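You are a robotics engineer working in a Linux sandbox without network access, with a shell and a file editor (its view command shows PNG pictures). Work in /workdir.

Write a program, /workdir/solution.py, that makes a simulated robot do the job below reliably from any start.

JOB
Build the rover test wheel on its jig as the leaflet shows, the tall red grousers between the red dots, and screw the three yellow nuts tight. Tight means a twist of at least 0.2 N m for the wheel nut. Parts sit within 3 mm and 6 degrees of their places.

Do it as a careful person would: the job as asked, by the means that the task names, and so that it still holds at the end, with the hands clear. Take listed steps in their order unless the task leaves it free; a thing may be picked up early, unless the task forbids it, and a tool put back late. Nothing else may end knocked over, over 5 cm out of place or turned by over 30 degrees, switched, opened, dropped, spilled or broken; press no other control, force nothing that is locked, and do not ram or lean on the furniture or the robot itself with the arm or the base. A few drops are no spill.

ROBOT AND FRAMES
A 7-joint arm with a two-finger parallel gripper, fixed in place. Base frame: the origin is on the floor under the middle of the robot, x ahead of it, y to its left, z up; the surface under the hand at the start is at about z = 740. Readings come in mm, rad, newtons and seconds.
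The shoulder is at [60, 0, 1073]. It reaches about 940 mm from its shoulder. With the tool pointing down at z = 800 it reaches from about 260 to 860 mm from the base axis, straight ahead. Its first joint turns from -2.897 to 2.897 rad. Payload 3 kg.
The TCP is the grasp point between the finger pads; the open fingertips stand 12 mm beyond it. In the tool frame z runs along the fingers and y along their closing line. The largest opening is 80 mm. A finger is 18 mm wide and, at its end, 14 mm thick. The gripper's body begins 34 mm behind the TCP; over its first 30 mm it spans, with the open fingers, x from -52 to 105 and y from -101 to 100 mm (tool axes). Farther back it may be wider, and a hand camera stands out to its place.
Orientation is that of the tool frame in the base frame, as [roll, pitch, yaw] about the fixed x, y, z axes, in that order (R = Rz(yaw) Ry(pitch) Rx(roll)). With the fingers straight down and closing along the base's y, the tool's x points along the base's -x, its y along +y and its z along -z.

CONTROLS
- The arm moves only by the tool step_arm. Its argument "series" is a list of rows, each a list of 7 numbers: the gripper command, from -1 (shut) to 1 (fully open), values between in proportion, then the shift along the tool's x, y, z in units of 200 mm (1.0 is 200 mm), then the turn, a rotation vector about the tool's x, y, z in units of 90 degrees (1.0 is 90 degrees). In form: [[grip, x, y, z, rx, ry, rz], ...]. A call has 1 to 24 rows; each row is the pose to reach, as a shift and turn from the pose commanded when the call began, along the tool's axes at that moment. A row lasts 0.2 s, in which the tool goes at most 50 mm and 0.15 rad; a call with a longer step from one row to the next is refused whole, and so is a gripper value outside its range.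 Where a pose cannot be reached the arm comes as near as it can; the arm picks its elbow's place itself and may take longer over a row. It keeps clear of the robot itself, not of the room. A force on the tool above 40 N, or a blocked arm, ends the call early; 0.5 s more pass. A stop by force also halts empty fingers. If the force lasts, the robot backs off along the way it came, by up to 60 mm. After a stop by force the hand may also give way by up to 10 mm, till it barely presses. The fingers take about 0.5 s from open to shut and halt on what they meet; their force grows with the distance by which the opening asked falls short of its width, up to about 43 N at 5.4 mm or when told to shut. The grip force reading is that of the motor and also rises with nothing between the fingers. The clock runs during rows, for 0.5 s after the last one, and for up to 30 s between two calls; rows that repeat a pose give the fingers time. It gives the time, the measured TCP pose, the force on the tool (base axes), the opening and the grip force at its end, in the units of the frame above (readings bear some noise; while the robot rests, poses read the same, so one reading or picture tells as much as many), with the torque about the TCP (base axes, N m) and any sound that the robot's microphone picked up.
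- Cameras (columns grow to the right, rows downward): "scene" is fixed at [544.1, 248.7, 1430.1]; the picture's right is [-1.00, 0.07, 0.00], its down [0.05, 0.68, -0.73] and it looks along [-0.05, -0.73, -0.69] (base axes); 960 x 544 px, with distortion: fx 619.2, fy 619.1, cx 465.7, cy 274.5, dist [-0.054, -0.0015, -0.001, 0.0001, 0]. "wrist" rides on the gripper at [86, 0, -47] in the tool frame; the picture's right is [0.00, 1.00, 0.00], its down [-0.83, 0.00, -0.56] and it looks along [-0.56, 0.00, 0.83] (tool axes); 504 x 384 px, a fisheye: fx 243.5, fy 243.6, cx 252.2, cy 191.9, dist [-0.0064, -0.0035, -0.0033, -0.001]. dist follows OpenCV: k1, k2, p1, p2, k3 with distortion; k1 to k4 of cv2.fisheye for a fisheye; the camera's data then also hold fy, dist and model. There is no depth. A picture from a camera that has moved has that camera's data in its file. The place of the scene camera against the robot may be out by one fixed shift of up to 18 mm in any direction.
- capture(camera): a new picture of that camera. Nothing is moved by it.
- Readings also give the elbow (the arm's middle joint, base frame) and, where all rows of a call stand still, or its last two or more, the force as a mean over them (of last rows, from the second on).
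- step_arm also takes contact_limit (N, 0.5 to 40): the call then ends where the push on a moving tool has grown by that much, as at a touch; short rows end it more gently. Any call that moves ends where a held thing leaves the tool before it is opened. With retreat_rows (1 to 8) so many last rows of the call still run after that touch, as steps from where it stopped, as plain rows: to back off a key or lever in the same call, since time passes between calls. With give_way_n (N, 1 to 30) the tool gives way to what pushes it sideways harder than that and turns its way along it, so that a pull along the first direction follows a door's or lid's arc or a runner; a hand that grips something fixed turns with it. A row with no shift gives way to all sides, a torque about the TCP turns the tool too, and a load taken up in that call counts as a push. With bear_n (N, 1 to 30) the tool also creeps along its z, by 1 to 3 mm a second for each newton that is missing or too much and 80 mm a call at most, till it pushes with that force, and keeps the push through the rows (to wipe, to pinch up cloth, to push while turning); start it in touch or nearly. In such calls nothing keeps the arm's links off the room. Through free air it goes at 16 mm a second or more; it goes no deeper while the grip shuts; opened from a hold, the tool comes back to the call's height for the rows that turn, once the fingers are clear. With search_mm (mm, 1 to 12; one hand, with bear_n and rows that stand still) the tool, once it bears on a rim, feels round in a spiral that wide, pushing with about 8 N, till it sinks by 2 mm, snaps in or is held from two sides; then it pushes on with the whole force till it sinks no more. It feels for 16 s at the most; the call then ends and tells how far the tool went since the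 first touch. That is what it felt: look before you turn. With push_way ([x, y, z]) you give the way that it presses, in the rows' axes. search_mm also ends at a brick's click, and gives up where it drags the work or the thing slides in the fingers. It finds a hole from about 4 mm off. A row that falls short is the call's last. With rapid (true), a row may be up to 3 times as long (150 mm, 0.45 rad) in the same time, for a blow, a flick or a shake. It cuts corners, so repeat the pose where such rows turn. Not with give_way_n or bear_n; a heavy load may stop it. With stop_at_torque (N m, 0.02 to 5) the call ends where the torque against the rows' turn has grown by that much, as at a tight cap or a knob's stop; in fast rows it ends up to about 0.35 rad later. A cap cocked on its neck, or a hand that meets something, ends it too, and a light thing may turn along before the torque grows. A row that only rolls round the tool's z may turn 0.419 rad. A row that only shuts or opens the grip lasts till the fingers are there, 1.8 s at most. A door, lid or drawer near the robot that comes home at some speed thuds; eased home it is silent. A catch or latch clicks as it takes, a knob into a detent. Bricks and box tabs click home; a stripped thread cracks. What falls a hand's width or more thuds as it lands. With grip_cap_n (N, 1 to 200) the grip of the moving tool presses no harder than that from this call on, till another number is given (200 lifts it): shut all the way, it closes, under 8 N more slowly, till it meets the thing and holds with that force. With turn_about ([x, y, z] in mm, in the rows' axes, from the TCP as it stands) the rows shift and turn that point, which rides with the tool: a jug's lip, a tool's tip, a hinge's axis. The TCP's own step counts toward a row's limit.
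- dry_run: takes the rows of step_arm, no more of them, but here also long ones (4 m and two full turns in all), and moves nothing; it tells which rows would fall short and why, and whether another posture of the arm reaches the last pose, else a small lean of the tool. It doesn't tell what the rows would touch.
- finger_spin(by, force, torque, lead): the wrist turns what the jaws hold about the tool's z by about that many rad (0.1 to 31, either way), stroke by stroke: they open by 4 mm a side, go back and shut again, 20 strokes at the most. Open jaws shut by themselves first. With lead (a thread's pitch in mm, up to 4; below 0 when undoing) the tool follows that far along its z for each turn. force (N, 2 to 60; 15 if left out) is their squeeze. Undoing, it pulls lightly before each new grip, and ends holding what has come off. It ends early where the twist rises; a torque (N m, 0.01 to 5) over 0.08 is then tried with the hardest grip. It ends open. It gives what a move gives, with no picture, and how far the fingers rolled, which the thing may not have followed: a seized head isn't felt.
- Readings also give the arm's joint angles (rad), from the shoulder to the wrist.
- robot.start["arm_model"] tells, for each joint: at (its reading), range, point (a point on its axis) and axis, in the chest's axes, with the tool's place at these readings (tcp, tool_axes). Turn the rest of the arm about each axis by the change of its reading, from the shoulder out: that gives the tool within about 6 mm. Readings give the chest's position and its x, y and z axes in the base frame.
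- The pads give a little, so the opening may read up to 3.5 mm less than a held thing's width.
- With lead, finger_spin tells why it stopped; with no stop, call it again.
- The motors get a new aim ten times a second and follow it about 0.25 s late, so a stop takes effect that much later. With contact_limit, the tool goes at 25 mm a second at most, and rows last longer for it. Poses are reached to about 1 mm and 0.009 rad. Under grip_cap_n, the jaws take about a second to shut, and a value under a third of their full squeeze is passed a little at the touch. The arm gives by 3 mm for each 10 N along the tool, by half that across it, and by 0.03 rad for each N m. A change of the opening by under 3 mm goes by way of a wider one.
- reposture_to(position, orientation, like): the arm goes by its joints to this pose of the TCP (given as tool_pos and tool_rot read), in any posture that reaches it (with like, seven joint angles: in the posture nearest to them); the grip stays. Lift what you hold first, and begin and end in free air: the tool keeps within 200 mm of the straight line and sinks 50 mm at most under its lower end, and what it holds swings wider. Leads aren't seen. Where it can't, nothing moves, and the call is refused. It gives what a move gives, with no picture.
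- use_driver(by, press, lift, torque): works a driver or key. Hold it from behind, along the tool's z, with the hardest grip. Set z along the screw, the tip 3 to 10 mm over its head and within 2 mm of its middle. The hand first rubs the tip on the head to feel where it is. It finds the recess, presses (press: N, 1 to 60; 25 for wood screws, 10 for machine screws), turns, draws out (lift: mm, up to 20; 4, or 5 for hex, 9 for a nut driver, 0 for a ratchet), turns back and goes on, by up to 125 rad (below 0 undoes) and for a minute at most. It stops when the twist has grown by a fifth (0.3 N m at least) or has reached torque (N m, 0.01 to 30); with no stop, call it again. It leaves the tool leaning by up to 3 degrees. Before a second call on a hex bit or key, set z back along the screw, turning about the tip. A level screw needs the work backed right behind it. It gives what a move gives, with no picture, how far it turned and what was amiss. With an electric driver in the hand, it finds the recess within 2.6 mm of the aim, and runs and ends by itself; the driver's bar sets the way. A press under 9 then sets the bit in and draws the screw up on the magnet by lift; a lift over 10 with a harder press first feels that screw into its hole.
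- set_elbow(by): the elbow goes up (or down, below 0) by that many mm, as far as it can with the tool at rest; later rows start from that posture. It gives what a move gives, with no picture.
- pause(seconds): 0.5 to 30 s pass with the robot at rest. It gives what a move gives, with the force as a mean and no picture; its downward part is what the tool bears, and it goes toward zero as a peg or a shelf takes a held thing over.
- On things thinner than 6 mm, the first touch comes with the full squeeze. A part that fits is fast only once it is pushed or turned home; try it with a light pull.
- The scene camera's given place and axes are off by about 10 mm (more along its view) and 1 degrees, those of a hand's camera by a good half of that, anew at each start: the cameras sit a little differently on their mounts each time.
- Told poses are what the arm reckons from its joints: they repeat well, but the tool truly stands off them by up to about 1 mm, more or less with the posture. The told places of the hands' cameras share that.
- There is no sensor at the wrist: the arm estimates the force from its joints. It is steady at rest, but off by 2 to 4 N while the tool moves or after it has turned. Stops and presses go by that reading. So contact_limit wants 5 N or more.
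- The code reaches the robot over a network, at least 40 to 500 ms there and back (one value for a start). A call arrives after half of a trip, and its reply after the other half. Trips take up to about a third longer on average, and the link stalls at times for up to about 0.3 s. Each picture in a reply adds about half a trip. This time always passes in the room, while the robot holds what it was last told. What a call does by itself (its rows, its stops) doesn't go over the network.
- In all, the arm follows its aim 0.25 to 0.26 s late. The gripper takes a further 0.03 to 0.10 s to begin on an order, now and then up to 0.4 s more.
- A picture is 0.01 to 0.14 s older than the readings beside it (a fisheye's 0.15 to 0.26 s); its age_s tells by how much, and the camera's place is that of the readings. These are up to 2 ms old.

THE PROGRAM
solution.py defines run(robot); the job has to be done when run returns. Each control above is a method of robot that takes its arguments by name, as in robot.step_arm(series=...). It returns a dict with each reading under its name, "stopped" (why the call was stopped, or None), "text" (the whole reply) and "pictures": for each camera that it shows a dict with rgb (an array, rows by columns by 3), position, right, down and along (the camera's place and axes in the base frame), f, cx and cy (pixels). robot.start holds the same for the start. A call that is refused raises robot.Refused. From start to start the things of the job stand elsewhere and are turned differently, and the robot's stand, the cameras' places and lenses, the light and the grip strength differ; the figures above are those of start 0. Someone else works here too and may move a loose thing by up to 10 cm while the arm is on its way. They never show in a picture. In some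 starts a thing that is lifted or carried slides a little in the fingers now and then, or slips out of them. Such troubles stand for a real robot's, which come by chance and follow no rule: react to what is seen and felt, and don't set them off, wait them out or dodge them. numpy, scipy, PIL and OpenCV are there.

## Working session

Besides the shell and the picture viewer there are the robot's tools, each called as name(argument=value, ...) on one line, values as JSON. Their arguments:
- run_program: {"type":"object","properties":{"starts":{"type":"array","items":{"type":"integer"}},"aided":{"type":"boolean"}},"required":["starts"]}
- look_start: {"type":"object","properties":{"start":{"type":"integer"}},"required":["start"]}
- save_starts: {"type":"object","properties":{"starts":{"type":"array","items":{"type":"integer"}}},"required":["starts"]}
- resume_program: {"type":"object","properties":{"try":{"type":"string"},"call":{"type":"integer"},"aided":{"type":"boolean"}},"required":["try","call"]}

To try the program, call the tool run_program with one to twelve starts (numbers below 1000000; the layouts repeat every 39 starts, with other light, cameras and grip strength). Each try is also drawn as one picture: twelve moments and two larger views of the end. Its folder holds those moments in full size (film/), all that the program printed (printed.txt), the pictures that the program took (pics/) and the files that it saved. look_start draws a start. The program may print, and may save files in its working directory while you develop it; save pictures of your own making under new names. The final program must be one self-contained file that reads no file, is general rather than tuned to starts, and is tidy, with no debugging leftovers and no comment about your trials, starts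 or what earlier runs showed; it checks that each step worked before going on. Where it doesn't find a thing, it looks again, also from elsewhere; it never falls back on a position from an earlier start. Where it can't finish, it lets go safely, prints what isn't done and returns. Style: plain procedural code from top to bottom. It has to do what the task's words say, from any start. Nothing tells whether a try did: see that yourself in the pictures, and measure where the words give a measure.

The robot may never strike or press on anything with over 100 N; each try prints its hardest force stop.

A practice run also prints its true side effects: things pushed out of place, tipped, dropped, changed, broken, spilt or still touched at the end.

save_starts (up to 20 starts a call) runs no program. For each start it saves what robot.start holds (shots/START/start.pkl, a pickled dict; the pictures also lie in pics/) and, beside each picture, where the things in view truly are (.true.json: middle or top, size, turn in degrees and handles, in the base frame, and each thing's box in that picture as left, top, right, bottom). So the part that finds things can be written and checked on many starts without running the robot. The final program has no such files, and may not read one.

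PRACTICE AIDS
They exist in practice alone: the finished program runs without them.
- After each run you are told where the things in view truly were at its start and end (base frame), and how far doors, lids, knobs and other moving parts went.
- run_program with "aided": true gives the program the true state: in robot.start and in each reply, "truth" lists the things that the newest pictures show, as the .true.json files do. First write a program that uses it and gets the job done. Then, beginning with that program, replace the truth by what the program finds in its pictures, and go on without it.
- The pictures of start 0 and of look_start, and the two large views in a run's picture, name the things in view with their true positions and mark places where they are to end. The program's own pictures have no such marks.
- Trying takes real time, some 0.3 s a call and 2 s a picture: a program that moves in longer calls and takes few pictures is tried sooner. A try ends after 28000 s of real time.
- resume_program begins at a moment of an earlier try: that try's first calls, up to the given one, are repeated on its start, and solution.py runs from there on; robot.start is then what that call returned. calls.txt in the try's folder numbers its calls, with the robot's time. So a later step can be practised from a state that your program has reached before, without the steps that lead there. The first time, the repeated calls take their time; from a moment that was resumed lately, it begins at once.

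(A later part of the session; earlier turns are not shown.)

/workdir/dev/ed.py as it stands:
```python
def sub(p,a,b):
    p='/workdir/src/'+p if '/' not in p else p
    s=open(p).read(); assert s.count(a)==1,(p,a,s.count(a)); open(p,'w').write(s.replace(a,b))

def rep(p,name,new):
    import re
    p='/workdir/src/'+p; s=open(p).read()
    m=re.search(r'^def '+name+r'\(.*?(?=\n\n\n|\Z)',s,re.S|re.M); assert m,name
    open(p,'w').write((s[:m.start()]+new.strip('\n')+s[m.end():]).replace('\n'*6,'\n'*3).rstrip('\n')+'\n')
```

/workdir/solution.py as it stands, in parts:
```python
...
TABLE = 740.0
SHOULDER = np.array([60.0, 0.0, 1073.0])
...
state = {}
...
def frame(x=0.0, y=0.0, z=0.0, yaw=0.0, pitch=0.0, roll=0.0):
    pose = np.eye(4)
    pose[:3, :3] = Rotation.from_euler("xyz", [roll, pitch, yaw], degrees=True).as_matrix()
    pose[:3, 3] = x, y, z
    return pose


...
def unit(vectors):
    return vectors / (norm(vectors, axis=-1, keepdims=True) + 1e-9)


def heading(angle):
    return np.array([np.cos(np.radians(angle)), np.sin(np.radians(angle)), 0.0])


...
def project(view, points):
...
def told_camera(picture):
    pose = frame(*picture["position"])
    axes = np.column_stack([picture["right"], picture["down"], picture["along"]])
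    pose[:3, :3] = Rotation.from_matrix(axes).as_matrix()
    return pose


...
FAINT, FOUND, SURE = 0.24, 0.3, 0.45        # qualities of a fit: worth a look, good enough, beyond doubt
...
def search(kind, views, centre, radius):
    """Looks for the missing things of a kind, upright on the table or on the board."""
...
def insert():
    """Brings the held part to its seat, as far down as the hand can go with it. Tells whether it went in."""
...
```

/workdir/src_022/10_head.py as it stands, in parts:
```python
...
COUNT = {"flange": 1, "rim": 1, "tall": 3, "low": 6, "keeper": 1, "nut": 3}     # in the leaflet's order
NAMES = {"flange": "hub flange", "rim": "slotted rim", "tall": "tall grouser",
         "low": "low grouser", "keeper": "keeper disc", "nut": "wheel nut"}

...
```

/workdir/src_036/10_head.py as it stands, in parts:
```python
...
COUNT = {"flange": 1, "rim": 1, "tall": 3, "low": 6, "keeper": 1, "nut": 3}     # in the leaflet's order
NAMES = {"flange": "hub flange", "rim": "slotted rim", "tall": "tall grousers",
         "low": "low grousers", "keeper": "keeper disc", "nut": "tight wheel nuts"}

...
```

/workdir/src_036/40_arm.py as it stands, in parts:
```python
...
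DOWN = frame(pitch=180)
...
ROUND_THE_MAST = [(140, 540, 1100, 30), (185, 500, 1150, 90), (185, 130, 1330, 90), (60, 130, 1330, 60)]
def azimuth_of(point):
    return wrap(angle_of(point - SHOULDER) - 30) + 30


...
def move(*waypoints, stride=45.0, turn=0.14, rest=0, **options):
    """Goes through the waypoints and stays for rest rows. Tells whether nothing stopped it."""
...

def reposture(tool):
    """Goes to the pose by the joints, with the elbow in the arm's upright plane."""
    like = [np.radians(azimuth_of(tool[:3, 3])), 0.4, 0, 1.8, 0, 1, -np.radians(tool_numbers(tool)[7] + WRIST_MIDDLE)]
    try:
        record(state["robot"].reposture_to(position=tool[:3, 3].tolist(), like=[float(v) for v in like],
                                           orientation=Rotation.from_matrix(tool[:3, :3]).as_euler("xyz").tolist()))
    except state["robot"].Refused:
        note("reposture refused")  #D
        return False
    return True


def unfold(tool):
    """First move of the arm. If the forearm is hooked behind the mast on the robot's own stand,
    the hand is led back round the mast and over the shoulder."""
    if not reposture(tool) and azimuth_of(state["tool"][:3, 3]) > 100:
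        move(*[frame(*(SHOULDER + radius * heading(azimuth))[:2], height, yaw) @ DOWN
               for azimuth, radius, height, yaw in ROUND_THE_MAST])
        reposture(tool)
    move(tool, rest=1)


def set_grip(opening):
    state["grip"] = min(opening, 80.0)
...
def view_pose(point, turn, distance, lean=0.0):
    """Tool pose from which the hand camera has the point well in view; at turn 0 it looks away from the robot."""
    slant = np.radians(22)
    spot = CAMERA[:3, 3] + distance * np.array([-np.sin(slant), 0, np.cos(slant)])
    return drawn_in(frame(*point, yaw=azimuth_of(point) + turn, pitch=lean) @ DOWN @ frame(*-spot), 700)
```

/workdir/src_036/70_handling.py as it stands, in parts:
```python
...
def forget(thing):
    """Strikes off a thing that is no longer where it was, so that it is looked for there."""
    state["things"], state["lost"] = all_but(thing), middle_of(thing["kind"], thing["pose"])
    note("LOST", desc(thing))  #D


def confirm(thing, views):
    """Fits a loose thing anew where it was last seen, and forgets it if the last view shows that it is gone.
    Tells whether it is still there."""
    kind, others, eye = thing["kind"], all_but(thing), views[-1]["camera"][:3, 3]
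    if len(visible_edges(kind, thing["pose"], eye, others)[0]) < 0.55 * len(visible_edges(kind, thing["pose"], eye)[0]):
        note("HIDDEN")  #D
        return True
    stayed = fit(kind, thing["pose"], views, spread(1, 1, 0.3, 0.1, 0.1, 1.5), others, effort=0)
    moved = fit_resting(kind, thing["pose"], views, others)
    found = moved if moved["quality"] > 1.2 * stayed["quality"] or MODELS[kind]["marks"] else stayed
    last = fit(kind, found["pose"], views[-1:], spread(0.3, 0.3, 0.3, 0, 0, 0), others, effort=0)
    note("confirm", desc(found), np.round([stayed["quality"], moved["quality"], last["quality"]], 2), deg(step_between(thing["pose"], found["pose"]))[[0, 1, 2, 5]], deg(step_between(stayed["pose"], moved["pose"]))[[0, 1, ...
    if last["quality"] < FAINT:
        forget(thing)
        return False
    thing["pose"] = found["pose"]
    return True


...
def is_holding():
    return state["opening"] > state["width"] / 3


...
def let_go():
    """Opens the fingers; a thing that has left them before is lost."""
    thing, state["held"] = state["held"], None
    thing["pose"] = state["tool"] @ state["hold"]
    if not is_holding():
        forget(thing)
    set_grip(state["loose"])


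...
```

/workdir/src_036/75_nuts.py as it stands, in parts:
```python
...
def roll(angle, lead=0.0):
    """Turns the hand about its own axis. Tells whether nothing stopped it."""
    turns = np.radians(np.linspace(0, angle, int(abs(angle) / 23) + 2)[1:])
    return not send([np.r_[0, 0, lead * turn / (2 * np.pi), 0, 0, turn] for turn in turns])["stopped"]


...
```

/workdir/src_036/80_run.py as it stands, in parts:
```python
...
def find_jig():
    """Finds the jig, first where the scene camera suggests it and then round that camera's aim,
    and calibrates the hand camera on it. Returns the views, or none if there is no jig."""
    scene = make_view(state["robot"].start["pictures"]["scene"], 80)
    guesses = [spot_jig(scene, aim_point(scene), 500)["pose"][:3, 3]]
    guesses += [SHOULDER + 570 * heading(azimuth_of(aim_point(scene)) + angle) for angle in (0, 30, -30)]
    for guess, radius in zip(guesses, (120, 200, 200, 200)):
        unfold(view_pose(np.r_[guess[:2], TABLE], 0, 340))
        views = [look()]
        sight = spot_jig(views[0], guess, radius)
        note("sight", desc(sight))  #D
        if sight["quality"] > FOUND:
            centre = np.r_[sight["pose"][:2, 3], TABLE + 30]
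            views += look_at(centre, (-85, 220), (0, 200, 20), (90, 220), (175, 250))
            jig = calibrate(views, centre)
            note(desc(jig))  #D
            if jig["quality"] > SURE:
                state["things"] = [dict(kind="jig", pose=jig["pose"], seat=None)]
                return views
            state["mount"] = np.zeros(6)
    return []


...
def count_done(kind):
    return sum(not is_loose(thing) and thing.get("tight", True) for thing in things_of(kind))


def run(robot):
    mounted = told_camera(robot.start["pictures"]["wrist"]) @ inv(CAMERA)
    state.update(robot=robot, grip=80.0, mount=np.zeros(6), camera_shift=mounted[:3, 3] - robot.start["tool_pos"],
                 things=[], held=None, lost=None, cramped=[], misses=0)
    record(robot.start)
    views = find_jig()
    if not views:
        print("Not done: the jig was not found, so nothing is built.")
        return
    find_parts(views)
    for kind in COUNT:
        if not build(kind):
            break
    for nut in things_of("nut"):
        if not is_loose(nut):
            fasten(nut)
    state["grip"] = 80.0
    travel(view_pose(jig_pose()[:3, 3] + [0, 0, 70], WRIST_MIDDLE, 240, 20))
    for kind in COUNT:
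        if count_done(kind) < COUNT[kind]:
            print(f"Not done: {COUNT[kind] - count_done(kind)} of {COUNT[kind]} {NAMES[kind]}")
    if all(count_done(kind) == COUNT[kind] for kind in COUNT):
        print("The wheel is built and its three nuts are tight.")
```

```bash
cd /workdir && python3 - <<'E'
exec(open('dev/ed.py').read())
import re
s=open('src/75_nuts.py').read()
m=re.search(r'^def roll\(.*?\n\n\n',s,re.S|re.M)
open('src/75_nuts.py','w').write(s.replace(m.group(0),''))
sub('40_arm.py','def reposture(tool):',m.group(0)+'def reposture(tool):')
rep('40_arm.py','unfold','''
def unfold(tool):
    """First move of the arm; tells whether it got there. If the forearm is hooked behind the mast on the robot's
    own stand, the wrist is taken off the end of its range and the hand led back round the mast."""
    if not reposture(tool) and azimuth_of(state["tool"][:3, 3]) > 100:
        roll(-30)
        move(*[frame(*(SHOULDER + radius * heading(azimuth))[:2], height, yaw) @ DOWN
               for azimuth, radius, height, yaw in ROUND_THE_MAST])
        reposture(tool)
    return move(tool, rest=1)
''')
sub('80_run.py','''        unfold(view_pose(np.r_[guess[:2], TABLE], 0, 340))
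''','''        if not unfold(view_pose(np.r_[guess[:2], TABLE], 0, 340)):
            continue
''')
E
python3 dev/build.py final; grep -n "def roll" -B3 -A8 solution.py; grep -n "screwing" -A4 solution.py
```

```text
1669 lines
728-    return move(tool, stride=stride, rest=1, contact_limit=limit)
729-
730-
731:def roll(angle, lead=0.0):
732-    """Turns the hand about its own axis. Tells whether nothing stopped it."""
733-    turns = np.radians(np.linspace(0, angle, int(abs(angle) / 23) + 2)[1:])
734-    return not send([np.r_[0, 0, lead * turn / (2 * np.pi), 0, 0, turn] for turn in turns])["stopped"]
735-
736-
737-def reposture(tool):
738-    """Goes to the pose by the joints, with the elbow in the arm's upright plane."""
739-    like = [np.radians(azimuth_of(tool[:3, 3])), 0.4, 0, 1.8, 0, 1, -np.radians(tool_numbers(tool)[7] + WRIST_MIDDLE)]
1435:# ---------------------------------------------------------------- screwing
1436-
1437-def over_nut(seat, height, twist):
1438-    """Tool pose in line with a stud, to grip a nut that stands at that height over its seat."""
1439-    return frame(*seat[:3, 3], yaw=azimuth_of(seat[:3, 3]) + WRIST_MIDDLE + twist) @ frame(z=height + 28) @ DOWN
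```

run_program(starts=[67,1157,1118,1120,1017,1115,1063,1011,1050,1051,1081,1074])

```text
start 67: the program ran to its end; ended at 929 s after 477 calls; force stops 0; side effects: none; picture: runs/048_start67/film.png
truly, at the start (base frame, mm): hub flange middle [25.0, 757.0, 752.0], turned 26.0 degrees; slotted rim middle [-28.0, 465.0, 765.0], turned -15.0 degrees; tall grouser middle [201.0, 622.0, 768.0], turned 89.0 degrees; low grouser middle [148.0, 617.0, 768.0], turned 89.0 degrees; low grouser middle [252.0, 616.0, 768.0], turned 89.0 degrees; tall grouser middle [253.0, 688.0, 768.0], turned 89.0 degrees; low grouser middle [149.0, 684.0, 768.0], turned 89.0 degrees; low grouser middle [201.0, 683.0, 768.0], turned 89.0 degrees; tall grouser middle [150.0, 756.0, 768.0], turned 89.0 degrees; low grouser middle [202.0, 750.0, 768.0], turned 89.0 degrees; low grouser middle [254.0, 750.0, 768.0], turned 89.0 degrees; keeper disc middle [-210.0, 596.0, 748.0], turned -11.0 degrees; wheel nut middle [145.0, 546.0, 759.0], turned 179.0 degrees; wheel nut middle [200.0, 532.0, 759.0], turned 21.0 degrees; wheel nut middle [255.0, 545.0, 759.0], turned 179.0 degrees
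truly, at the end (base frame, mm): slotted rim middle [-15.0, 637.0, 803.0], turned -1.0 degrees; tall grouser middle [-74.0, 605.0, 805.0], turned -151.0 degrees; low grouser middle [-37.0, 580.0, 805.0], turned -111.0 degrees; low grouser middle [46.0, 647.0, 805.0], turned 9.0 degrees; tall grouser middle [43.0, 603.0, 805.0], turned -31.0 degrees; low grouser middle [-54.0, 685.0, 805.0], turned 129.0 degrees; low grouser middle [-75.0, 649.0, 805.0], turned 169.0 degrees; tall grouser middle [-14.0, 705.0, 805.0], turned 89.0 degrees; low grouser middle [25.0, 684.0, 805.0], turned 49.0 degrees; low grouser middle [5.0, 579.0, 805.0], turned -72.0 degrees; keeper disc middle [-14.0, 637.0, 836.0], turned 120.0 degrees; wheel nut middle [-15.0, 669.0, 845.0], turned 117.0 degrees; wheel nut middle [-42.0, 621.0, 845.0], turned 143.0 degrees; wheel nut middle [13.0, 621.0, 845.0], turned -73.0 degrees; wheel leaflet middle [-83.0, 942.0, 873.0], turned 1.0 degrees; parts board middle [201.0, 650.0, 748.0], turned -1.0 degrees
The wheel is built and its three nuts are tight.

start 1157: the program ran to its end; ended at 1104 s after 549 calls; force stops 0; side effects: none; picture: runs/048_start1157/film.png
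truly, at the start (base frame, mm): hub flange middle [6.0, 761.0, 752.0], turned 67.0 degrees; slotted rim middle [-64.0, 433.0, 765.0], turned -116.0 degrees; tall grouser middle [248.0, 604.0, 768.0], turned 104.0 degrees; low grouser middle [199.0, 586.0, 768.0], turned 104.0 degrees; low grouser middle [300.0, 611.0, 768.0], turned 104.0 degrees; tall grouser middle [282.0, 682.0, 768.0], turned 104.0 degrees; low grouser middle [182.0, 651.0, 768.0], turned 104.0 degrees; low grouser middle [233.0, 664.0, 768.0], turned 104.0 degrees; tall grouser middle [165.0, 721.0, 768.0], turned 104.0 degrees; low grouser middle [216.0, 729.0, 768.0], turned 104.0 degrees; low grouser middle [267.0, 741.0, 768.0], turned 104.0 degrees; keeper disc middle [-196.0, 677.0, 748.0], turned -120.0 degrees; wheel nut middle [228.0, 518.0, 759.0], turned -170.0 degrees; wheel nut middle [266.0, 530.0, 759.0], turned -166.0 degrees; wheel nut middle [320.0, 543.0, 759.0], turned -166.0 degrees
truly, at the end (base frame, mm): slotted rim middle [34.0, 637.0, 803.0], turned -120.0 degrees; tall grouser middle [-24.0, 603.0, 805.0], turned -150.0 degrees; low grouser middle [14.0, 579.0, 805.0], turned -110.0 degrees; low grouser middle [56.0, 579.0, 805.0], turned -70.0 degrees; tall grouser middle [93.0, 603.0, 805.0], turned -30.0 degrees; low grouser middle [-27.0, 647.0, 805.0], turned 170.0 degrees; tall grouser middle [35.0, 704.0, 805.0], turned 90.0 degrees; low grouser middle [74.0, 684.0, 805.0], turned 50.0 degrees; low grouser middle [95.0, 647.0, 805.0], turned 10.0 degrees; keeper disc middle [36.0, 637.0, 836.0], turned -120.0 degrees; wheel nut middle [35.0, 669.0, 845.0], turned 1.0 degrees; wheel nut middle [7.0, 621.0, 845.0], turned -135.0 degrees; wheel nut middle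 [63.0, 621.0, 845.0], turned -92.0 degrees; wheel leaflet middle [23.0, 933.0, 873.0], turned -1.0 degrees; parts board middle [241.0, 632.0, 748.0], turned 14.0 degrees
The wheel is built and its three nuts are tight.

start 1118: the program ran to its end; ended at 929 s after 473 calls; force stops 0; side effects: none; picture: runs/048_start1118/film.png
truly, at the start (base frame, mm): hub flange middle [7.0, 761.0, 752.0], turned 67.0 degrees; slotted rim middle [-63.0, 433.0, 765.0], turned -116.0 degrees; tall grouser middle [248.0, 604.0, 768.0], turned 104.0 degrees; low grouser middle [199.0, 586.0, 768.0], turned 104.0 degrees; low grouser middle [300.0, 611.0, 768.0], turned 104.0 degrees; tall grouser middle [282.0, 681.0, 768.0], turned 104.0 degrees; low grouser middle [183.0, 651.0, 768.0], turned 104.0 degrees; low grouser middle [233.0, 663.0, 768.0], turned 104.0 degrees; tall grouser middle [165.0, 721.0, 768.0], turned 104.0 degrees; low grouser middle [217.0, 728.0, 768.0], turned 104.0 degrees; low grouser middle [267.0, 741.0, 768.0], turned 104.0 degrees; keeper disc middle [-195.0, 677.0, 748.0], turned -120.0 degrees; wheel nut middle [228.0, 518.0, 759.0], turned -170.0 degrees; wheel nut middle [267.0, 530.0, 759.0], turned -166.0 degrees; wheel nut middle [320.0, 543.0, 759.0], turned -166.0 degrees
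truly, at the end (base frame, mm): slotted rim middle [35.0, 637.0, 803.0], turned -120.0 degrees; tall grouser middle [35.0, 705.0, 805.0], turned 90.0 degrees; low grouser middle [15.0, 579.0, 805.0], turned -110.0 degrees; low grouser middle [57.0, 580.0, 805.0], turned -70.0 degrees; tall grouser middle [94.0, 605.0, 805.0], turned -30.0 degrees; low grouser middle [-25.0, 647.0, 805.0], turned 171.0 degrees; low grouser middle [75.0, 685.0, 805.0], turned 50.0 degrees; tall grouser middle [-23.0, 603.0, 805.0], turned -150.0 degrees; low grouser middle [-5.0, 684.0, 805.0], turned 130.0 degrees; low grouser middle [96.0, 648.0, 805.0], turned 10.0 degrees; keeper disc middle [35.0, 637.0, 836.0], turned 120.0 degrees; wheel nut middle [35.0, 669.0, 845.0], turned 155.0 degrees; wheel nut middle [8.0, 621.0, 845.0], turned 79.0 degrees; wheel nut middle [63.0, 621.0, 845.0], turned 92.0 degrees; wheel leaflet middle [23.0, 933.0, 873.0], turned -1.0 degrees; parts board middle [241.0, 632.0, 748.0], turned 14.0 degrees
The wheel is built and its three nuts are tight.

start 1120: the program ran to its end; ended at 1172 s after 497 calls; force stops 0; side effects: none; picture: runs/048_start1120/film.png
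truly, at the start (base frame, mm): hub flange middle [25.0, 757.0, 752.0], turned 26.0 degrees; slotted rim middle [-28.0, 465.0, 765.0], turned -15.0 degrees; tall grouser middle [200.0, 622.0, 768.0], turned 89.0 degrees; low grouser middle [148.0, 617.0, 768.0], turned 89.0 degrees; low grouser middle [252.0, 616.0, 768.0], turned 89.0 degrees; tall grouser middle [253.0, 688.0, 768.0], turned 89.0 degrees; low grouser middle [149.0, 684.0, 768.0], turned 89.0 degrees; low grouser middle [201.0, 683.0, 768.0], turned 89.0 degrees; tall grouser middle [150.0, 756.0, 768.0], turned 89.0 degrees; low grouser middle [202.0, 750.0, 768.0], turned 89.0 degrees; low grouser middle [254.0, 750.0, 768.0], turned 89.0 degrees; keeper disc middle [-210.0, 596.0, 748.0], turned -11.0 degrees; wheel nut middle [145.0, 546.0, 759.0], turned 179.0 degrees; wheel nut middle [199.0, 533.0, 759.0], turned 21.0 degrees; wheel nut middle [255.0, 545.0, 759.0], turned 179.0 degrees
truly, at the end (base frame, mm): slotted rim middle [-15.0, 636.0, 803.0], turned 0.0 degrees; tall grouser middle [-14.0, 704.0, 805.0], turned 90.0 degrees; low grouser middle [-76.0, 647.0, 805.0], turned 171.0 degrees; tall grouser middle [44.0, 603.0, 805.0], turned -30.0 degrees; low grouser middle [-35.0, 579.0, 805.0], turned -110.0 degrees; low grouser middle [46.0, 647.0, 805.0], turned 10.0 degrees; tall grouser middle [-73.0, 602.0, 805.0], turned -150.0 degrees; low grouser middle [25.0, 683.0, 805.0], turned 51.0 degrees; low grouser middle [7.0, 578.0, 805.0], turned -70.0 degrees; keeper disc middle [-15.0, 637.0, 836.0], turned -120.0 degrees; wheel nut middle [-15.0, 669.0, 845.0], turned -12.0 degrees; wheel nut middle [-43.0, 621.0, 845.0], turned 101.0 degrees; wheel nut middle [13.0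, 621.0, 845.0], turned 150.0 degrees; wheel leaflet middle [-83.0, 942.0, 873.0], turned 1.0 degrees; parts board middle [201.0, 651.0, 748.0], turned -1.0 degrees
The wheel is built and its three nuts are tight.

start 1017: the program ran to its end; ended at 876 s after 469 calls; force stops 0; side effects: none; picture: runs/048_start1017/film.png
truly, at the start (base frame, mm): hub flange middle [-2.0, 481.0, 752.0], turned -156.0 degrees; slotted rim middle [-208.0, 538.0, 765.0], turned -161.0 degrees; tall grouser middle [180.0, 595.0, 768.0], turned 84.0 degrees; low grouser middle [127.0, 594.0, 768.0], turned 84.0 degrees; low grouser middle [231.0, 584.0, 768.0], turned 84.0 degrees; tall grouser middle [238.0, 656.0, 768.0], turned 84.0 degrees; low grouser middle [134.0, 661.0, 768.0], turned 84.0 degrees; low grouser middle [186.0, 656.0, 768.0], turned 84.0 degrees; tall grouser middle [141.0, 733.0, 768.0], turned 84.0 degrees; low grouser middle [192.0, 723.0, 768.0], turned 84.0 degrees; low grouser middle [244.0, 718.0, 768.0], turned 84.0 degrees; keeper disc middle [-268.0, 698.0, 748.0], turned 78.0 degrees; wheel nut middle [98.0, 529.0, 759.0], turned 30.0 degrees; wheel nut middle [161.0, 505.0, 759.0], turned 9.0 degrees; wheel nut middle [227.0, 514.0, 759.0], turned 174.0 degrees
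truly, at the end (base frame, mm): slotted rim middle [-15.0, 637.0, 803.0], turned 120.0 degrees; tall grouser middle [-16.0, 704.0, 805.0], turned 90.0 degrees; low grouser middle [46.0, 648.0, 805.0], turned 11.0 degrees; low grouser middle [-76.0, 647.0, 805.0], turned 170.0 degrees; tall grouser middle [43.0, 603.0, 805.0], turned -30.0 degrees; low grouser middle [6.0, 579.0, 805.0], turned -69.0 degrees; low grouser middle [24.0, 684.0, 805.0], turned 50.0 degrees; tall grouser middle [-73.0, 602.0, 805.0], turned -147.0 degrees; low grouser middle [-55.0, 683.0, 805.0], turned 130.0 degrees; low grouser middle [-36.0, 579.0, 805.0], turned -110.0 degrees; keeper disc middle [-14.0, 636.0, 836.0], turned -120.0 degrees; wheel nut middle [-15.0, 669.0, 845.0], turned -142.0 degrees; wheel nut middle [-42.0, 621.0, 845.0], turned -45.0 degrees; wheel nut middle [13.0, 621.0, 845.0], turned -10.0 degrees; wheel leaflet middle [49.0, 910.0, 873.0], turned 5.0 degrees; parts board middle [183.0, 623.0, 748.0], turned -6.0 degrees
The wheel is built and its three nuts are tight.

start 1115: the program ran to its end; ended at 816 s after 473 calls; force stops 0; side effects: none; picture: runs/048_start1115/film.png
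truly, at the start (base frame, mm): hub flange middle [187.0, 754.0, 752.0], turned -55.0 degrees; slotted rim middle [101.0, 446.0, 765.0], turned 87.0 degrees; tall grouser middle [368.0, 555.0, 768.0], turned 97.0 degrees; low grouser middle [317.0, 543.0, 768.0], turned 97.0 degrees; low grouser middle [420.0, 555.0, 768.0], turned 97.0 degrees; tall grouser middle [412.0, 627.0, 768.0], turned 97.0 degrees; low grouser middle [309.0, 610.0, 768.0], turned 97.0 degrees; low grouser middle [361.0, 616.0, 768.0], turned 97.0 degrees; tall grouser middle [301.0, 682.0, 768.0], turned 97.0 degrees; low grouser middle [353.0, 682.0, 768.0], turned 97.0 degrees; low grouser middle [405.0, 688.0, 768.0], turned 97.0 degrees; keeper disc middle [-11.0, 644.0, 748.0], turned 123.0 degrees; wheel nut middle [336.0, 476.0, 759.0], turned -98.0 degrees; wheel nut middle [377.0, 479.0, 759.0], turned -173.0 degrees; wheel nut middle [431.0, 485.0, 759.0], turned -173.0 degrees
truly, at the end (base frame, mm): slotted rim middle [186.0, 637.0, 803.0], turned 1.0 degrees; tall grouser middle [185.0, 704.0, 805.0], turned 91.0 degrees; low grouser middle [207.0, 579.0, 805.0], turned -69.0 degrees; tall grouser middle [245.0, 604.0, 805.0], turned -29.0 degrees; low grouser middle [247.0, 649.0, 805.0], turned 12.0 degrees; low grouser middle [225.0, 684.0, 805.0], turned 50.0 degrees; tall grouser middle [128.0, 603.0, 805.0], turned -150.0 degrees; low grouser middle [165.0, 579.0, 805.0], turned -109.0 degrees; low grouser middle [125.0, 647.0, 805.0], turned 171.0 degrees; keeper disc middle [185.0, 637.0, 836.0], turned 2.0 degrees; wheel nut middle [185.0, 669.0, 845.0], turned 177.0 degrees; wheel nut middle [158.0, 621.0, 845.0], turned 66.0 degrees; wheel nut middle [213.0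, 621.0, 845.0], turned 129.0 degrees; wheel leaflet middle [191.0, 929.0, 873.0], turned 0.0 degrees; parts board middle [365.0, 583.0, 748.0], turned 7.0 degrees
The wheel is built and its three nuts are tight.

start 1063: the program ran to its end; ended at 854 s after 465 calls; force stops 0; side effects: none; picture: runs/048_start1063/film.png
truly, at the start (base frame, mm): hub flange middle [30.0, 776.0, 752.0], turned 12.0 degrees; slotted rim middle [-21.0, 449.0, 765.0], turned -38.0 degrees; tall grouser middle [188.0, 627.0, 768.0], turned 84.0 degrees; low grouser middle [135.0, 626.0, 768.0], turned 84.0 degrees; low grouser middle [239.0, 616.0, 768.0], turned 84.0 degrees; tall grouser middle [246.0, 688.0, 768.0], turned 84.0 degrees; low grouser middle [142.0, 693.0, 768.0], turned 84.0 degrees; low grouser middle [194.0, 688.0, 768.0], turned 84.0 degrees; tall grouser middle [149.0, 765.0, 768.0], turned 84.0 degrees; low grouser middle [200.0, 754.0, 768.0], turned 84.0 degrees; low grouser middle [252.0, 749.0, 768.0], turned 84.0 degrees; keeper disc middle [-164.0, 710.0, 748.0], turned 0.0 degrees; wheel nut middle [125.0, 556.0, 759.0], turned 174.0 degrees; wheel nut middle [184.0, 570.0, 759.0], turned 31.0 degrees; wheel nut middle [235.0, 545.0, 759.0], turned 174.0 degrees
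truly, at the end (base frame, mm): slotted rim middle [-15.0, 637.0, 803.0], turned -1.0 degrees; tall grouser middle [-74.0, 605.0, 805.0], turned -151.0 degrees; low grouser middle [-54.0, 685.0, 805.0], turned 129.0 degrees; low grouser middle [-37.0, 580.0, 805.0], turned -111.0 degrees; tall grouser middle [43.0, 603.0, 805.0], turned -31.0 degrees; low grouser middle [26.0, 684.0, 805.0], turned 49.0 degrees; low grouser middle [46.0, 647.0, 805.0], turned 9.0 degrees; tall grouser middle [-14.0, 705.0, 805.0], turned 89.0 degrees; low grouser middle [-75.0, 649.0, 805.0], turned 169.0 degrees; low grouser middle [5.0, 580.0, 805.0], turned -71.0 degrees; keeper disc middle [-15.0, 637.0, 836.0], turned -120.0 degrees; wheel nut middle [-15.0, 669.0, 845.0], turned 119.0 degrees; wheel nut middle [-43.0, 621.0, 845.0], turned 82.0 degrees; wheel nut middle [13.0, 621.0, 845.0], turned 8.0 degrees; wheel leaflet middle [-24.0, 944.0, 873.0], turned 1.0 degrees; parts board middle [191.0, 655.0, 748.0], turned -6.0 degrees
The wheel is built and its three nuts are tight.

start 1011: the program ran to its end; ended at 871 s after 476 calls; force stops 0; side effects: none; picture: runs/048_start1011/film.png
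truly, at the start (base frame, mm): hub flange middle [560.0, -663.0, 752.0], turned 0.0 degrees; slotted rim middle [367.0, -477.0, 765.0], turned -95.0 degrees; tall grouser middle [209.0, -644.0, 768.0], turned -32.0 degrees; low grouser middle [232.0, -597.0, 768.0], turned -32.0 degrees; low grouser middle [176.0, -685.0, 768.0], turned -32.0 degrees; tall grouser middle [238.0, -723.0, 768.0], turned -32.0 degrees; low grouser middle [289.0, -633.0, 768.0], turned -32.0 degrees; low grouser middle [261.0, -677.0, 768.0], turned -32.0 degrees; tall grouser middle [350.0, -671.0, 768.0], turned -32.0 degrees; low grouser middle [317.0, -712.0, 768.0], turned -32.0 degrees; low grouser middle [290.0, -756.0, 768.0], turned -32.0 degrees; keeper disc middle [641.0, -466.0, 748.0], turned -70.0 degrees; wheel nut middle [174.0, -556.0, 759.0], turned 58.0 degrees; wheel nut middle [144.0, -603.0, 759.0], turned 58.0 degrees; wheel nut middle [128.0, -661.0, 759.0], turned -48.0 degrees
truly, at the end (base frame, mm): slotted rim middle [461.0, -582.0, 803.0], turned -15.0 degrees; tall grouser middle [478.0, -517.0, 805.0], turned 75.0 degrees; low grouser middle [511.0, -547.0, 805.0], turned 35.0 degrees; low grouser middle [405.0, -556.0, 805.0], turned 155.0 degrees; tall grouser middle [508.0, -630.0, 805.0], turned -45.0 degrees; low grouser middle [435.0, -526.0, 805.0], turned 115.0 degrees; low grouser middle [467.0, -643.0, 805.0], turned -85.0 degrees; tall grouser middle [396.0, -599.0, 805.0], turned -165.0 degrees; low grouser middle [426.0, -633.0, 805.0], turned -125.0 degrees; low grouser middle [522.0, -588.0, 805.0], turned -5.0 degrees; keeper disc middle [461.0, -582.0, 836.0], turned -135.0 degrees; wheel nut middle [484.0, -604.0, 845.0], turned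 49.0 degrees; wheel nut middle [469.0, -550.0, 845.0], turned 45.0 degrees; wheel nut middle [430.0, -590.0, 845.0], turned -47.0 degrees; wheel leaflet middle [674.0, -795.0, 873.0], turned -135.0 degrees; parts board middle [233.0, -659.0, 748.0], turned -122.0 degrees
The wheel is built and its three nuts are tight.

start 1050: the program ran to its end; ended at 894 s after 467 calls; force stops 0; side effects: none; picture: runs/048_start1050/film.png
truly, at the start (base frame, mm): hub flange middle [560.0, -663.0, 752.0], turned 0.0 degrees; slotted rim middle [367.0, -477.0, 765.0], turned -95.0 degrees; tall grouser middle [209.0, -644.0, 768.0], turned -32.0 degrees; low grouser middle [232.0, -597.0, 768.0], turned -32.0 degrees; low grouser middle [176.0, -685.0, 768.0], turned -32.0 degrees; tall grouser middle [238.0, -723.0, 768.0], turned -32.0 degrees; low grouser middle [289.0, -633.0, 768.0], turned -32.0 degrees; low grouser middle [261.0, -677.0, 768.0], turned -32.0 degrees; tall grouser middle [350.0, -671.0, 768.0], turned -32.0 degrees; low grouser middle [317.0, -712.0, 768.0], turned -32.0 degrees; low grouser middle [290.0, -756.0, 768.0], turned -32.0 degrees; keeper disc middle [641.0, -466.0, 748.0], turned -70.0 degrees; wheel nut middle [174.0, -556.0, 759.0], turned 58.0 degrees; wheel nut middle [144.0, -603.0, 759.0], turned 58.0 degrees; wheel nut middle [128.0, -661.0, 759.0], turned -48.0 degrees
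truly, at the end (base frame, mm): slotted rim middle [461.0, -582.0, 803.0], turned -135.0 degrees; tall grouser middle [478.0, -517.0, 805.0], turned 75.0 degrees; low grouser middle [466.0, -644.0, 805.0], turned -84.0 degrees; low grouser middle [404.0, -557.0, 805.0], turned 156.0 degrees; tall grouser middle [509.0, -629.0, 805.0], turned -45.0 degrees; low grouser middle [434.0, -527.0, 805.0], turned 116.0 degrees; low grouser middle [511.0, -546.0, 805.0], turned 36.0 degrees; tall grouser middle [396.0, -600.0, 805.0], turned -165.0 degrees; low grouser middle [425.0, -633.0, 805.0], turned -124.0 degrees; low grouser middle [523.0, -587.0, 805.0], turned -4.0 degrees; keeper disc middle [461.0, -582.0, 836.0], turned -135.0 degrees; wheel nut middle [484.0, -604.0, 845.0], turned -15.0 degrees; wheel nut middle [469.0, -550.0, 845.0], turned -135.0 degrees; wheel nut middle [430.0, -590.0, 845.0], turned 75.0 degrees; wheel leaflet middle [674.0, -795.0, 873.0], turned -135.0 degrees; parts board middle [233.0, -659.0, 748.0], turned -122.0 degrees
The wheel is built and its three nuts are tight.

start 1051: the program ran to its end; ended at 866 s after 467 calls; force stops 0; side effects: none; picture: runs/048_start1051/film.png
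truly, at the start (base frame, mm): hub flange middle [116.0, 770.0, 752.0], turned 105.0 degrees; slotted rim middle [114.0, 480.0, 765.0], turned -21.0 degrees; tall grouser middle [423.0, 574.0, 768.0], turned 96.0 degrees; low grouser middle [372.0, 563.0, 768.0], turned 96.0 degrees; low grouser middle [475.0, 574.0, 768.0], turned 96.0 degrees; tall grouser middle [467.0, 646.0, 768.0], turned 96.0 degrees; low grouser middle [365.0, 630.0, 768.0], turned 96.0 degrees; low grouser middle [416.0, 635.0, 768.0], turned 96.0 degrees; tall grouser middle [357.0, 702.0, 768.0], turned 96.0 degrees; low grouser middle [409.0, 702.0, 768.0], turned 96.0 degrees; low grouser middle [461.0, 707.0, 768.0], turned 96.0 degrees; keeper disc middle [-31.0, 769.0, 748.0], turned 50.0 degrees; wheel nut middle [376.0, 492.0, 759.0], turned -174.0 degrees; wheel nut middle [431.0, 498.0, 759.0], turned -174.0 degrees; wheel nut middle [486.0, 504.0, 759.0], turned -174.0 degrees
truly, at the end (base frame, mm): slotted rim middle [235.0, 686.0, 803.0], turned -120.0 degrees; tall grouser middle [177.0, 653.0, 805.0], turned -150.0 degrees; low grouser middle [214.0, 628.0, 805.0], turned -111.0 degrees; low grouser middle [256.0, 628.0, 805.0], turned -71.0 degrees; tall grouser middle [293.0, 652.0, 805.0], turned -30.0 degrees; low grouser middle [175.0, 697.0, 805.0], turned 170.0 degrees; low grouser middle [196.0, 733.0, 805.0], turned 129.0 degrees; tall grouser middle [236.0, 754.0, 805.0], turned 90.0 degrees; low grouser middle [275.0, 733.0, 805.0], turned 49.0 degrees; low grouser middle [296.0, 696.0, 805.0], turned 10.0 degrees; keeper disc middle [235.0, 687.0, 836.0], turned 0.0 degrees; wheel nut middle [207.0, 671.0, 845.0], turned 119.0 degrees; wheel nut middle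 [235.0, 719.0, 845.0], turned -59.0 degrees; wheel nut middle [263.0, 671.0, 845.0], turned 45.0 degrees; wheel leaflet middle [327.0, 967.0, 873.0], turned 8.0 degrees; parts board middle [420.0, 603.0, 748.0], turned 6.0 degrees
The wheel is built and its three nuts are tight.

start 1081: the program ran to its end; ended at 1185 s after 542 calls; force stops 0; side effects: none; picture: runs/048_start1081/film.png
truly, at the start (base frame, mm): hub flange middle [25.0, 757.0, 752.0], turned 26.0 degrees; slotted rim middle [-28.0, 465.0, 765.0], turned -15.0 degrees; tall grouser middle [201.0, 622.0, 768.0], turned 89.0 degrees; low grouser middle [148.0, 617.0, 768.0], turned 89.0 degrees; low grouser middle [252.0, 616.0, 768.0], turned 89.0 degrees; tall grouser middle [253.0, 688.0, 768.0], turned 89.0 degrees; low grouser middle [149.0, 684.0, 768.0], turned 89.0 degrees; low grouser middle [201.0, 683.0, 768.0], turned 89.0 degrees; tall grouser middle [150.0, 756.0, 768.0], turned 89.0 degrees; low grouser middle [202.0, 750.0, 768.0], turned 89.0 degrees; low grouser middle [254.0, 750.0, 768.0], turned 89.0 degrees; keeper disc middle [-210.0, 596.0, 748.0], turned -11.0 degrees; wheel nut middle [145.0, 546.0, 759.0], turned 179.0 degrees; wheel nut middle [200.0, 532.0, 759.0], turned 21.0 degrees; wheel nut middle [255.0, 545.0, 759.0], turned 179.0 degrees; sample tin middle [355.0, 552.0, 757.0], turned 7.0 degrees
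truly, at the end (base frame, mm): slotted rim middle [-14.0, 637.0, 803.0], turned 1.0 degrees; tall grouser middle [-72.0, 603.0, 805.0], turned -149.0 degrees; low grouser middle [-34.0, 579.0, 805.0], turned -110.0 degrees; tall grouser middle [45.0, 604.0, 805.0], turned -29.0 degrees; low grouser middle [25.0, 684.0, 805.0], turned 50.0 degrees; low grouser middle [-54.0, 684.0, 805.0], turned 130.0 degrees; tall grouser middle [-14.0, 704.0, 805.0], turned 91.0 degrees; low grouser middle [47.0, 648.0, 805.0], turned 10.0 degrees; low grouser middle [8.0, 580.0, 805.0], turned -70.0 degrees; keeper disc middle [-15.0, 637.0, 836.0], turned 0.0 degrees; wheel nut middle [13.0, 621.0, 845.0], turned 32.0 degrees; wheel nut middle [-15.0, 669.0, 845.0], turned -83.0 degrees; wheel nut middle [-42.0, 621.0, 845.0], turned -102.0 degrees; wheel leaflet middle [-83.0, 942.0, 873.0], turned 1.0 degrees; parts board middle [201.0, 650.0, 748.0], turned -1.0 degrees
The wheel is built and its three nuts are tight.

start 1074: the program ran to its end; ended at 1063 s after 482 calls; force stops 0; side effects: none; picture: runs/048_start1074/film.png
truly, at the start (base frame, mm): hub flange middle [493.0, -613.0, 752.0], turned -115.0 degrees; slotted rim middle [266.0, -323.0, 765.0], turned 94.0 degrees; tall grouser middle [279.0, -640.0, 768.0], turned -38.0 degrees; low grouser middle [306.0, -595.0, 768.0], turned -38.0 degrees; low grouser middle [243.0, -677.0, 768.0], turned -38.0 degrees; tall grouser middle [300.0, -722.0, 768.0], turned -38.0 degrees; low grouser middle [360.0, -636.0, 768.0], turned -38.0 degrees; low grouser middle [328.0, -677.0, 768.0], turned -38.0 degrees; tall grouser middle [417.0, -680.0, 768.0], turned -38.0 degrees; low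 grouser middle [381.0, -718.0, 768.0], turned -38.0 degrees; low grouser middle [349.0, -759.0, 768.0], turned -38.0 degrees; keeper disc middle [530.0, -388.0, 748.0], turned -82.0 degrees; wheel nut middle [263.0, -555.0, 759.0], turned -67.0 degrees; wheel nut middle [219.0, -593.0, 759.0], turned 52.0 degrees; wheel nut middle [192.0, -627.0, 759.0], turned -112.0 degrees
truly, at the end (base frame, mm): slotted rim middle [391.0, -511.0, 803.0], turned -135.0 degrees; tall grouser middle [408.0, -446.0, 805.0], turned 75.0 degrees; low grouser middle [334.0, -485.0, 805.0], turned 155.0 degrees; low grouser middle [452.0, -517.0, 805.0], turned -4.0 degrees; tall grouser middle [326.0, -529.0, 805.0], turned -165.0 degrees; low grouser middle [355.0, -561.0, 805.0], turned -125.0 degrees; low grouser middle [397.0, -573.0, 805.0], turned -85.0 degrees; tall grouser middle [438.0, -559.0, 805.0], turned -45.0 degrees; low grouser middle [365.0, -455.0, 805.0], turned 115.0 degrees; low grouser middle [441.0, -476.0, 805.0], turned 34.0 degrees; keeper disc middle [390.0, -511.0, 836.0], turned -135.0 degrees; wheel nut middle [413.0, -533.0, 845.0], turned -44.0 degrees; wheel nut middle [399.0, -480.0, 845.0], turned -139.0 degrees; wheel nut middle [359.0, -519.0, 845.0], turned 49.0 degrees; wheel leaflet middle [604.0, -724.0, 873.0], turned -135.0 degrees; parts board middle [302.0, -657.0, 748.0], turned -128.0 degrees
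The wheel is built and its three nuts are tight.
```

```bash
cd /workdir; cp solution.py dev/solution_048.py; cat > dev/slotview.py <<'E'
import sys,json,glob,numpy as np,cv2
sys.path.insert(0,'/workdir/dev'); import solution_048 as S
rows=[]
for a in sys.argv[2:]:
    s,x,y,ang=map(int,a.split(','))
    P=np.array([x,y,805.])+65*S.heading(ang)
    fs=sorted(glob.glob(f'/workdir/runs/{sys.argv[1]}_start{s}/pics/*wrist.json'),key=lambda f:int(f.split('/')[-1].split('_')[0]))[-20:]
    C=[]
    for f in fs:
        d=json.load(open(f)); v=dict(camera=S.told_camera(d),dist=d['dist'],fisheye=True,f=np.array([d['f'],d['fy']]),c=np.array([d['cx'],d['cy']]))
        p=S.project(v,P[None])[0]; e=np.array(d['position'])-P
        if 40<p[0]<460 and 20<p[1]<300: C.append((-(S.unit(e)@S.heading(ang)),f,p))
    ims=[]
    for _,f,p in sorted(C,key=lambda c:c[0])[:3]:
        im=cv2.imread(f.replace('.json','.png')); cv2.circle(im,tuple(int(t) for t in p),34,(255,0,255),1)
        im=cv2.resize(cv2.getRectSubPix(im,(200,130),tuple(map(float,p))),None,fx=2,fy=2); cv2.putText(im,f'{s} {f[-14:-11]}',(4,16),0,.6,(0,255,255),2); ims.append(im)
    while len(ims)<3: ims.append(np.zeros((260,400,3),np.uint8))
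    rows.append(np.hstack(ims))
cv2.imwrite('/workdir/dev/slotview.png',np.vstack(rows))
E
python3 dev/slotview.py 048 1157,35,637,130 1120,-15,637,130 1115,185,637,130 1081,-15,637,170
```

```text
(no output)
```

View /workdir/dev/slotview.png

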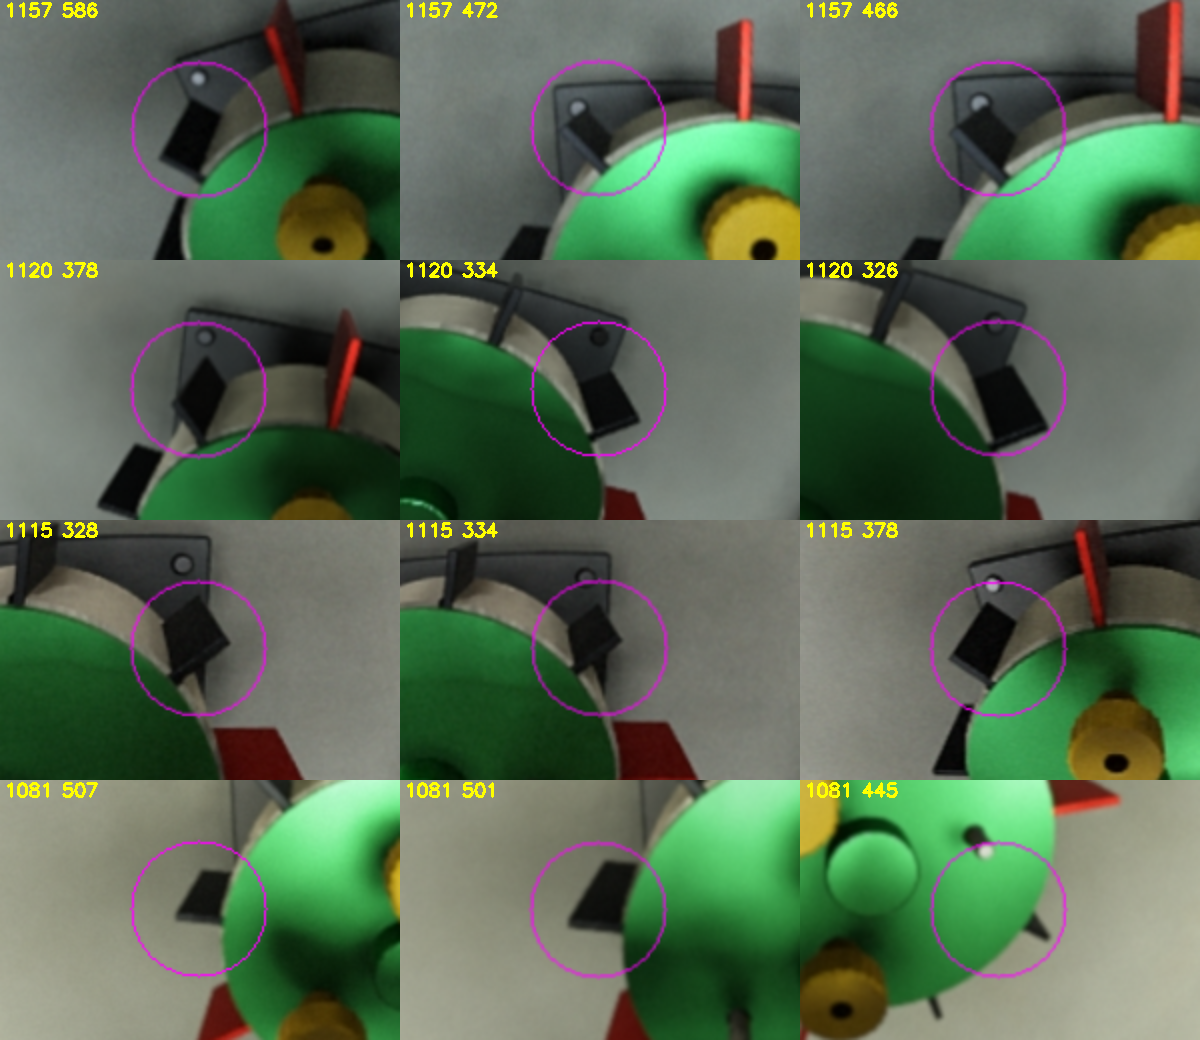

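```bash
cd /workdir && python3 - <<'E'
exec(open('dev/ed.py').read())
sub('10_head.py','''NAMES = {"flange": "hub flange", "rim": "slotted rim", "tall": "tall grousers",
         "low": "low grousers", "keeper": "keeper disc", "nut": "tight wheel nuts"}''','''NAMES = {"flange": "hub flange", "rim": "slotted rim", "tall": "tall grouser",
         "low": "low grouser", "keeper": "keeper disc", "nut": "wheel nut"}''')
sub('80_run.py','''print(f"Not done: {COUNT[kind] - count_done(kind)} of {COUNT[kind]} {NAMES[kind]}")''',
 '''print(f"Not done: {NAMES[kind]}, only {count_done(kind)} of {COUNT[kind]} fitted.")''')
sub('70_handling.py','''    if not is_holding():
        forget(thing)
''','''    if not is_holding():
        print(f"A {NAMES[thing['kind']]} has slipped out of the fingers.")
        forget(thing)
''')
sub('70_handling.py','''    if last["quality"] < FAINT:
''','''    if last["quality"] < FAINT:
        print(f"A {NAMES[kind]} is no longer where it was seen.")
''')
E
python3 dev/build.py final; diff solution.py dev/solution_048.py; cp -r src src_049; cp solution.py dev/solution_049.py
```

```text
1671 lines
34,35c34,35
< NAMES = {"flange": "hub flange", "rim": "slotted rim", "tall": "tall grouser",
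<          "low": "low grouser", "keeper": "keeper disc", "nut": "wheel nut"}
---
> NAMES = {"flange": "hub flange", "rim": "slotted rim", "tall": "tall grousers",
>          "low": "low grousers", "keeper": "keeper disc", "nut": "tight wheel nuts"}
1259d1258
<         print(f"A {NAMES[kind]} is no longer where it was seen.")
1314d1312
<         print(f"A {NAMES[thing['kind']]} has slipped out of the fingers.")
1669c1667
<             print(f"Not done: {NAMES[kind]}, only {count_done(kind)} of {COUNT[kind]} fitted.")
---
>             print(f"Not done: {COUNT[kind] - count_done(kind)} of {COUNT[kind]} {NAMES[kind]}")
```

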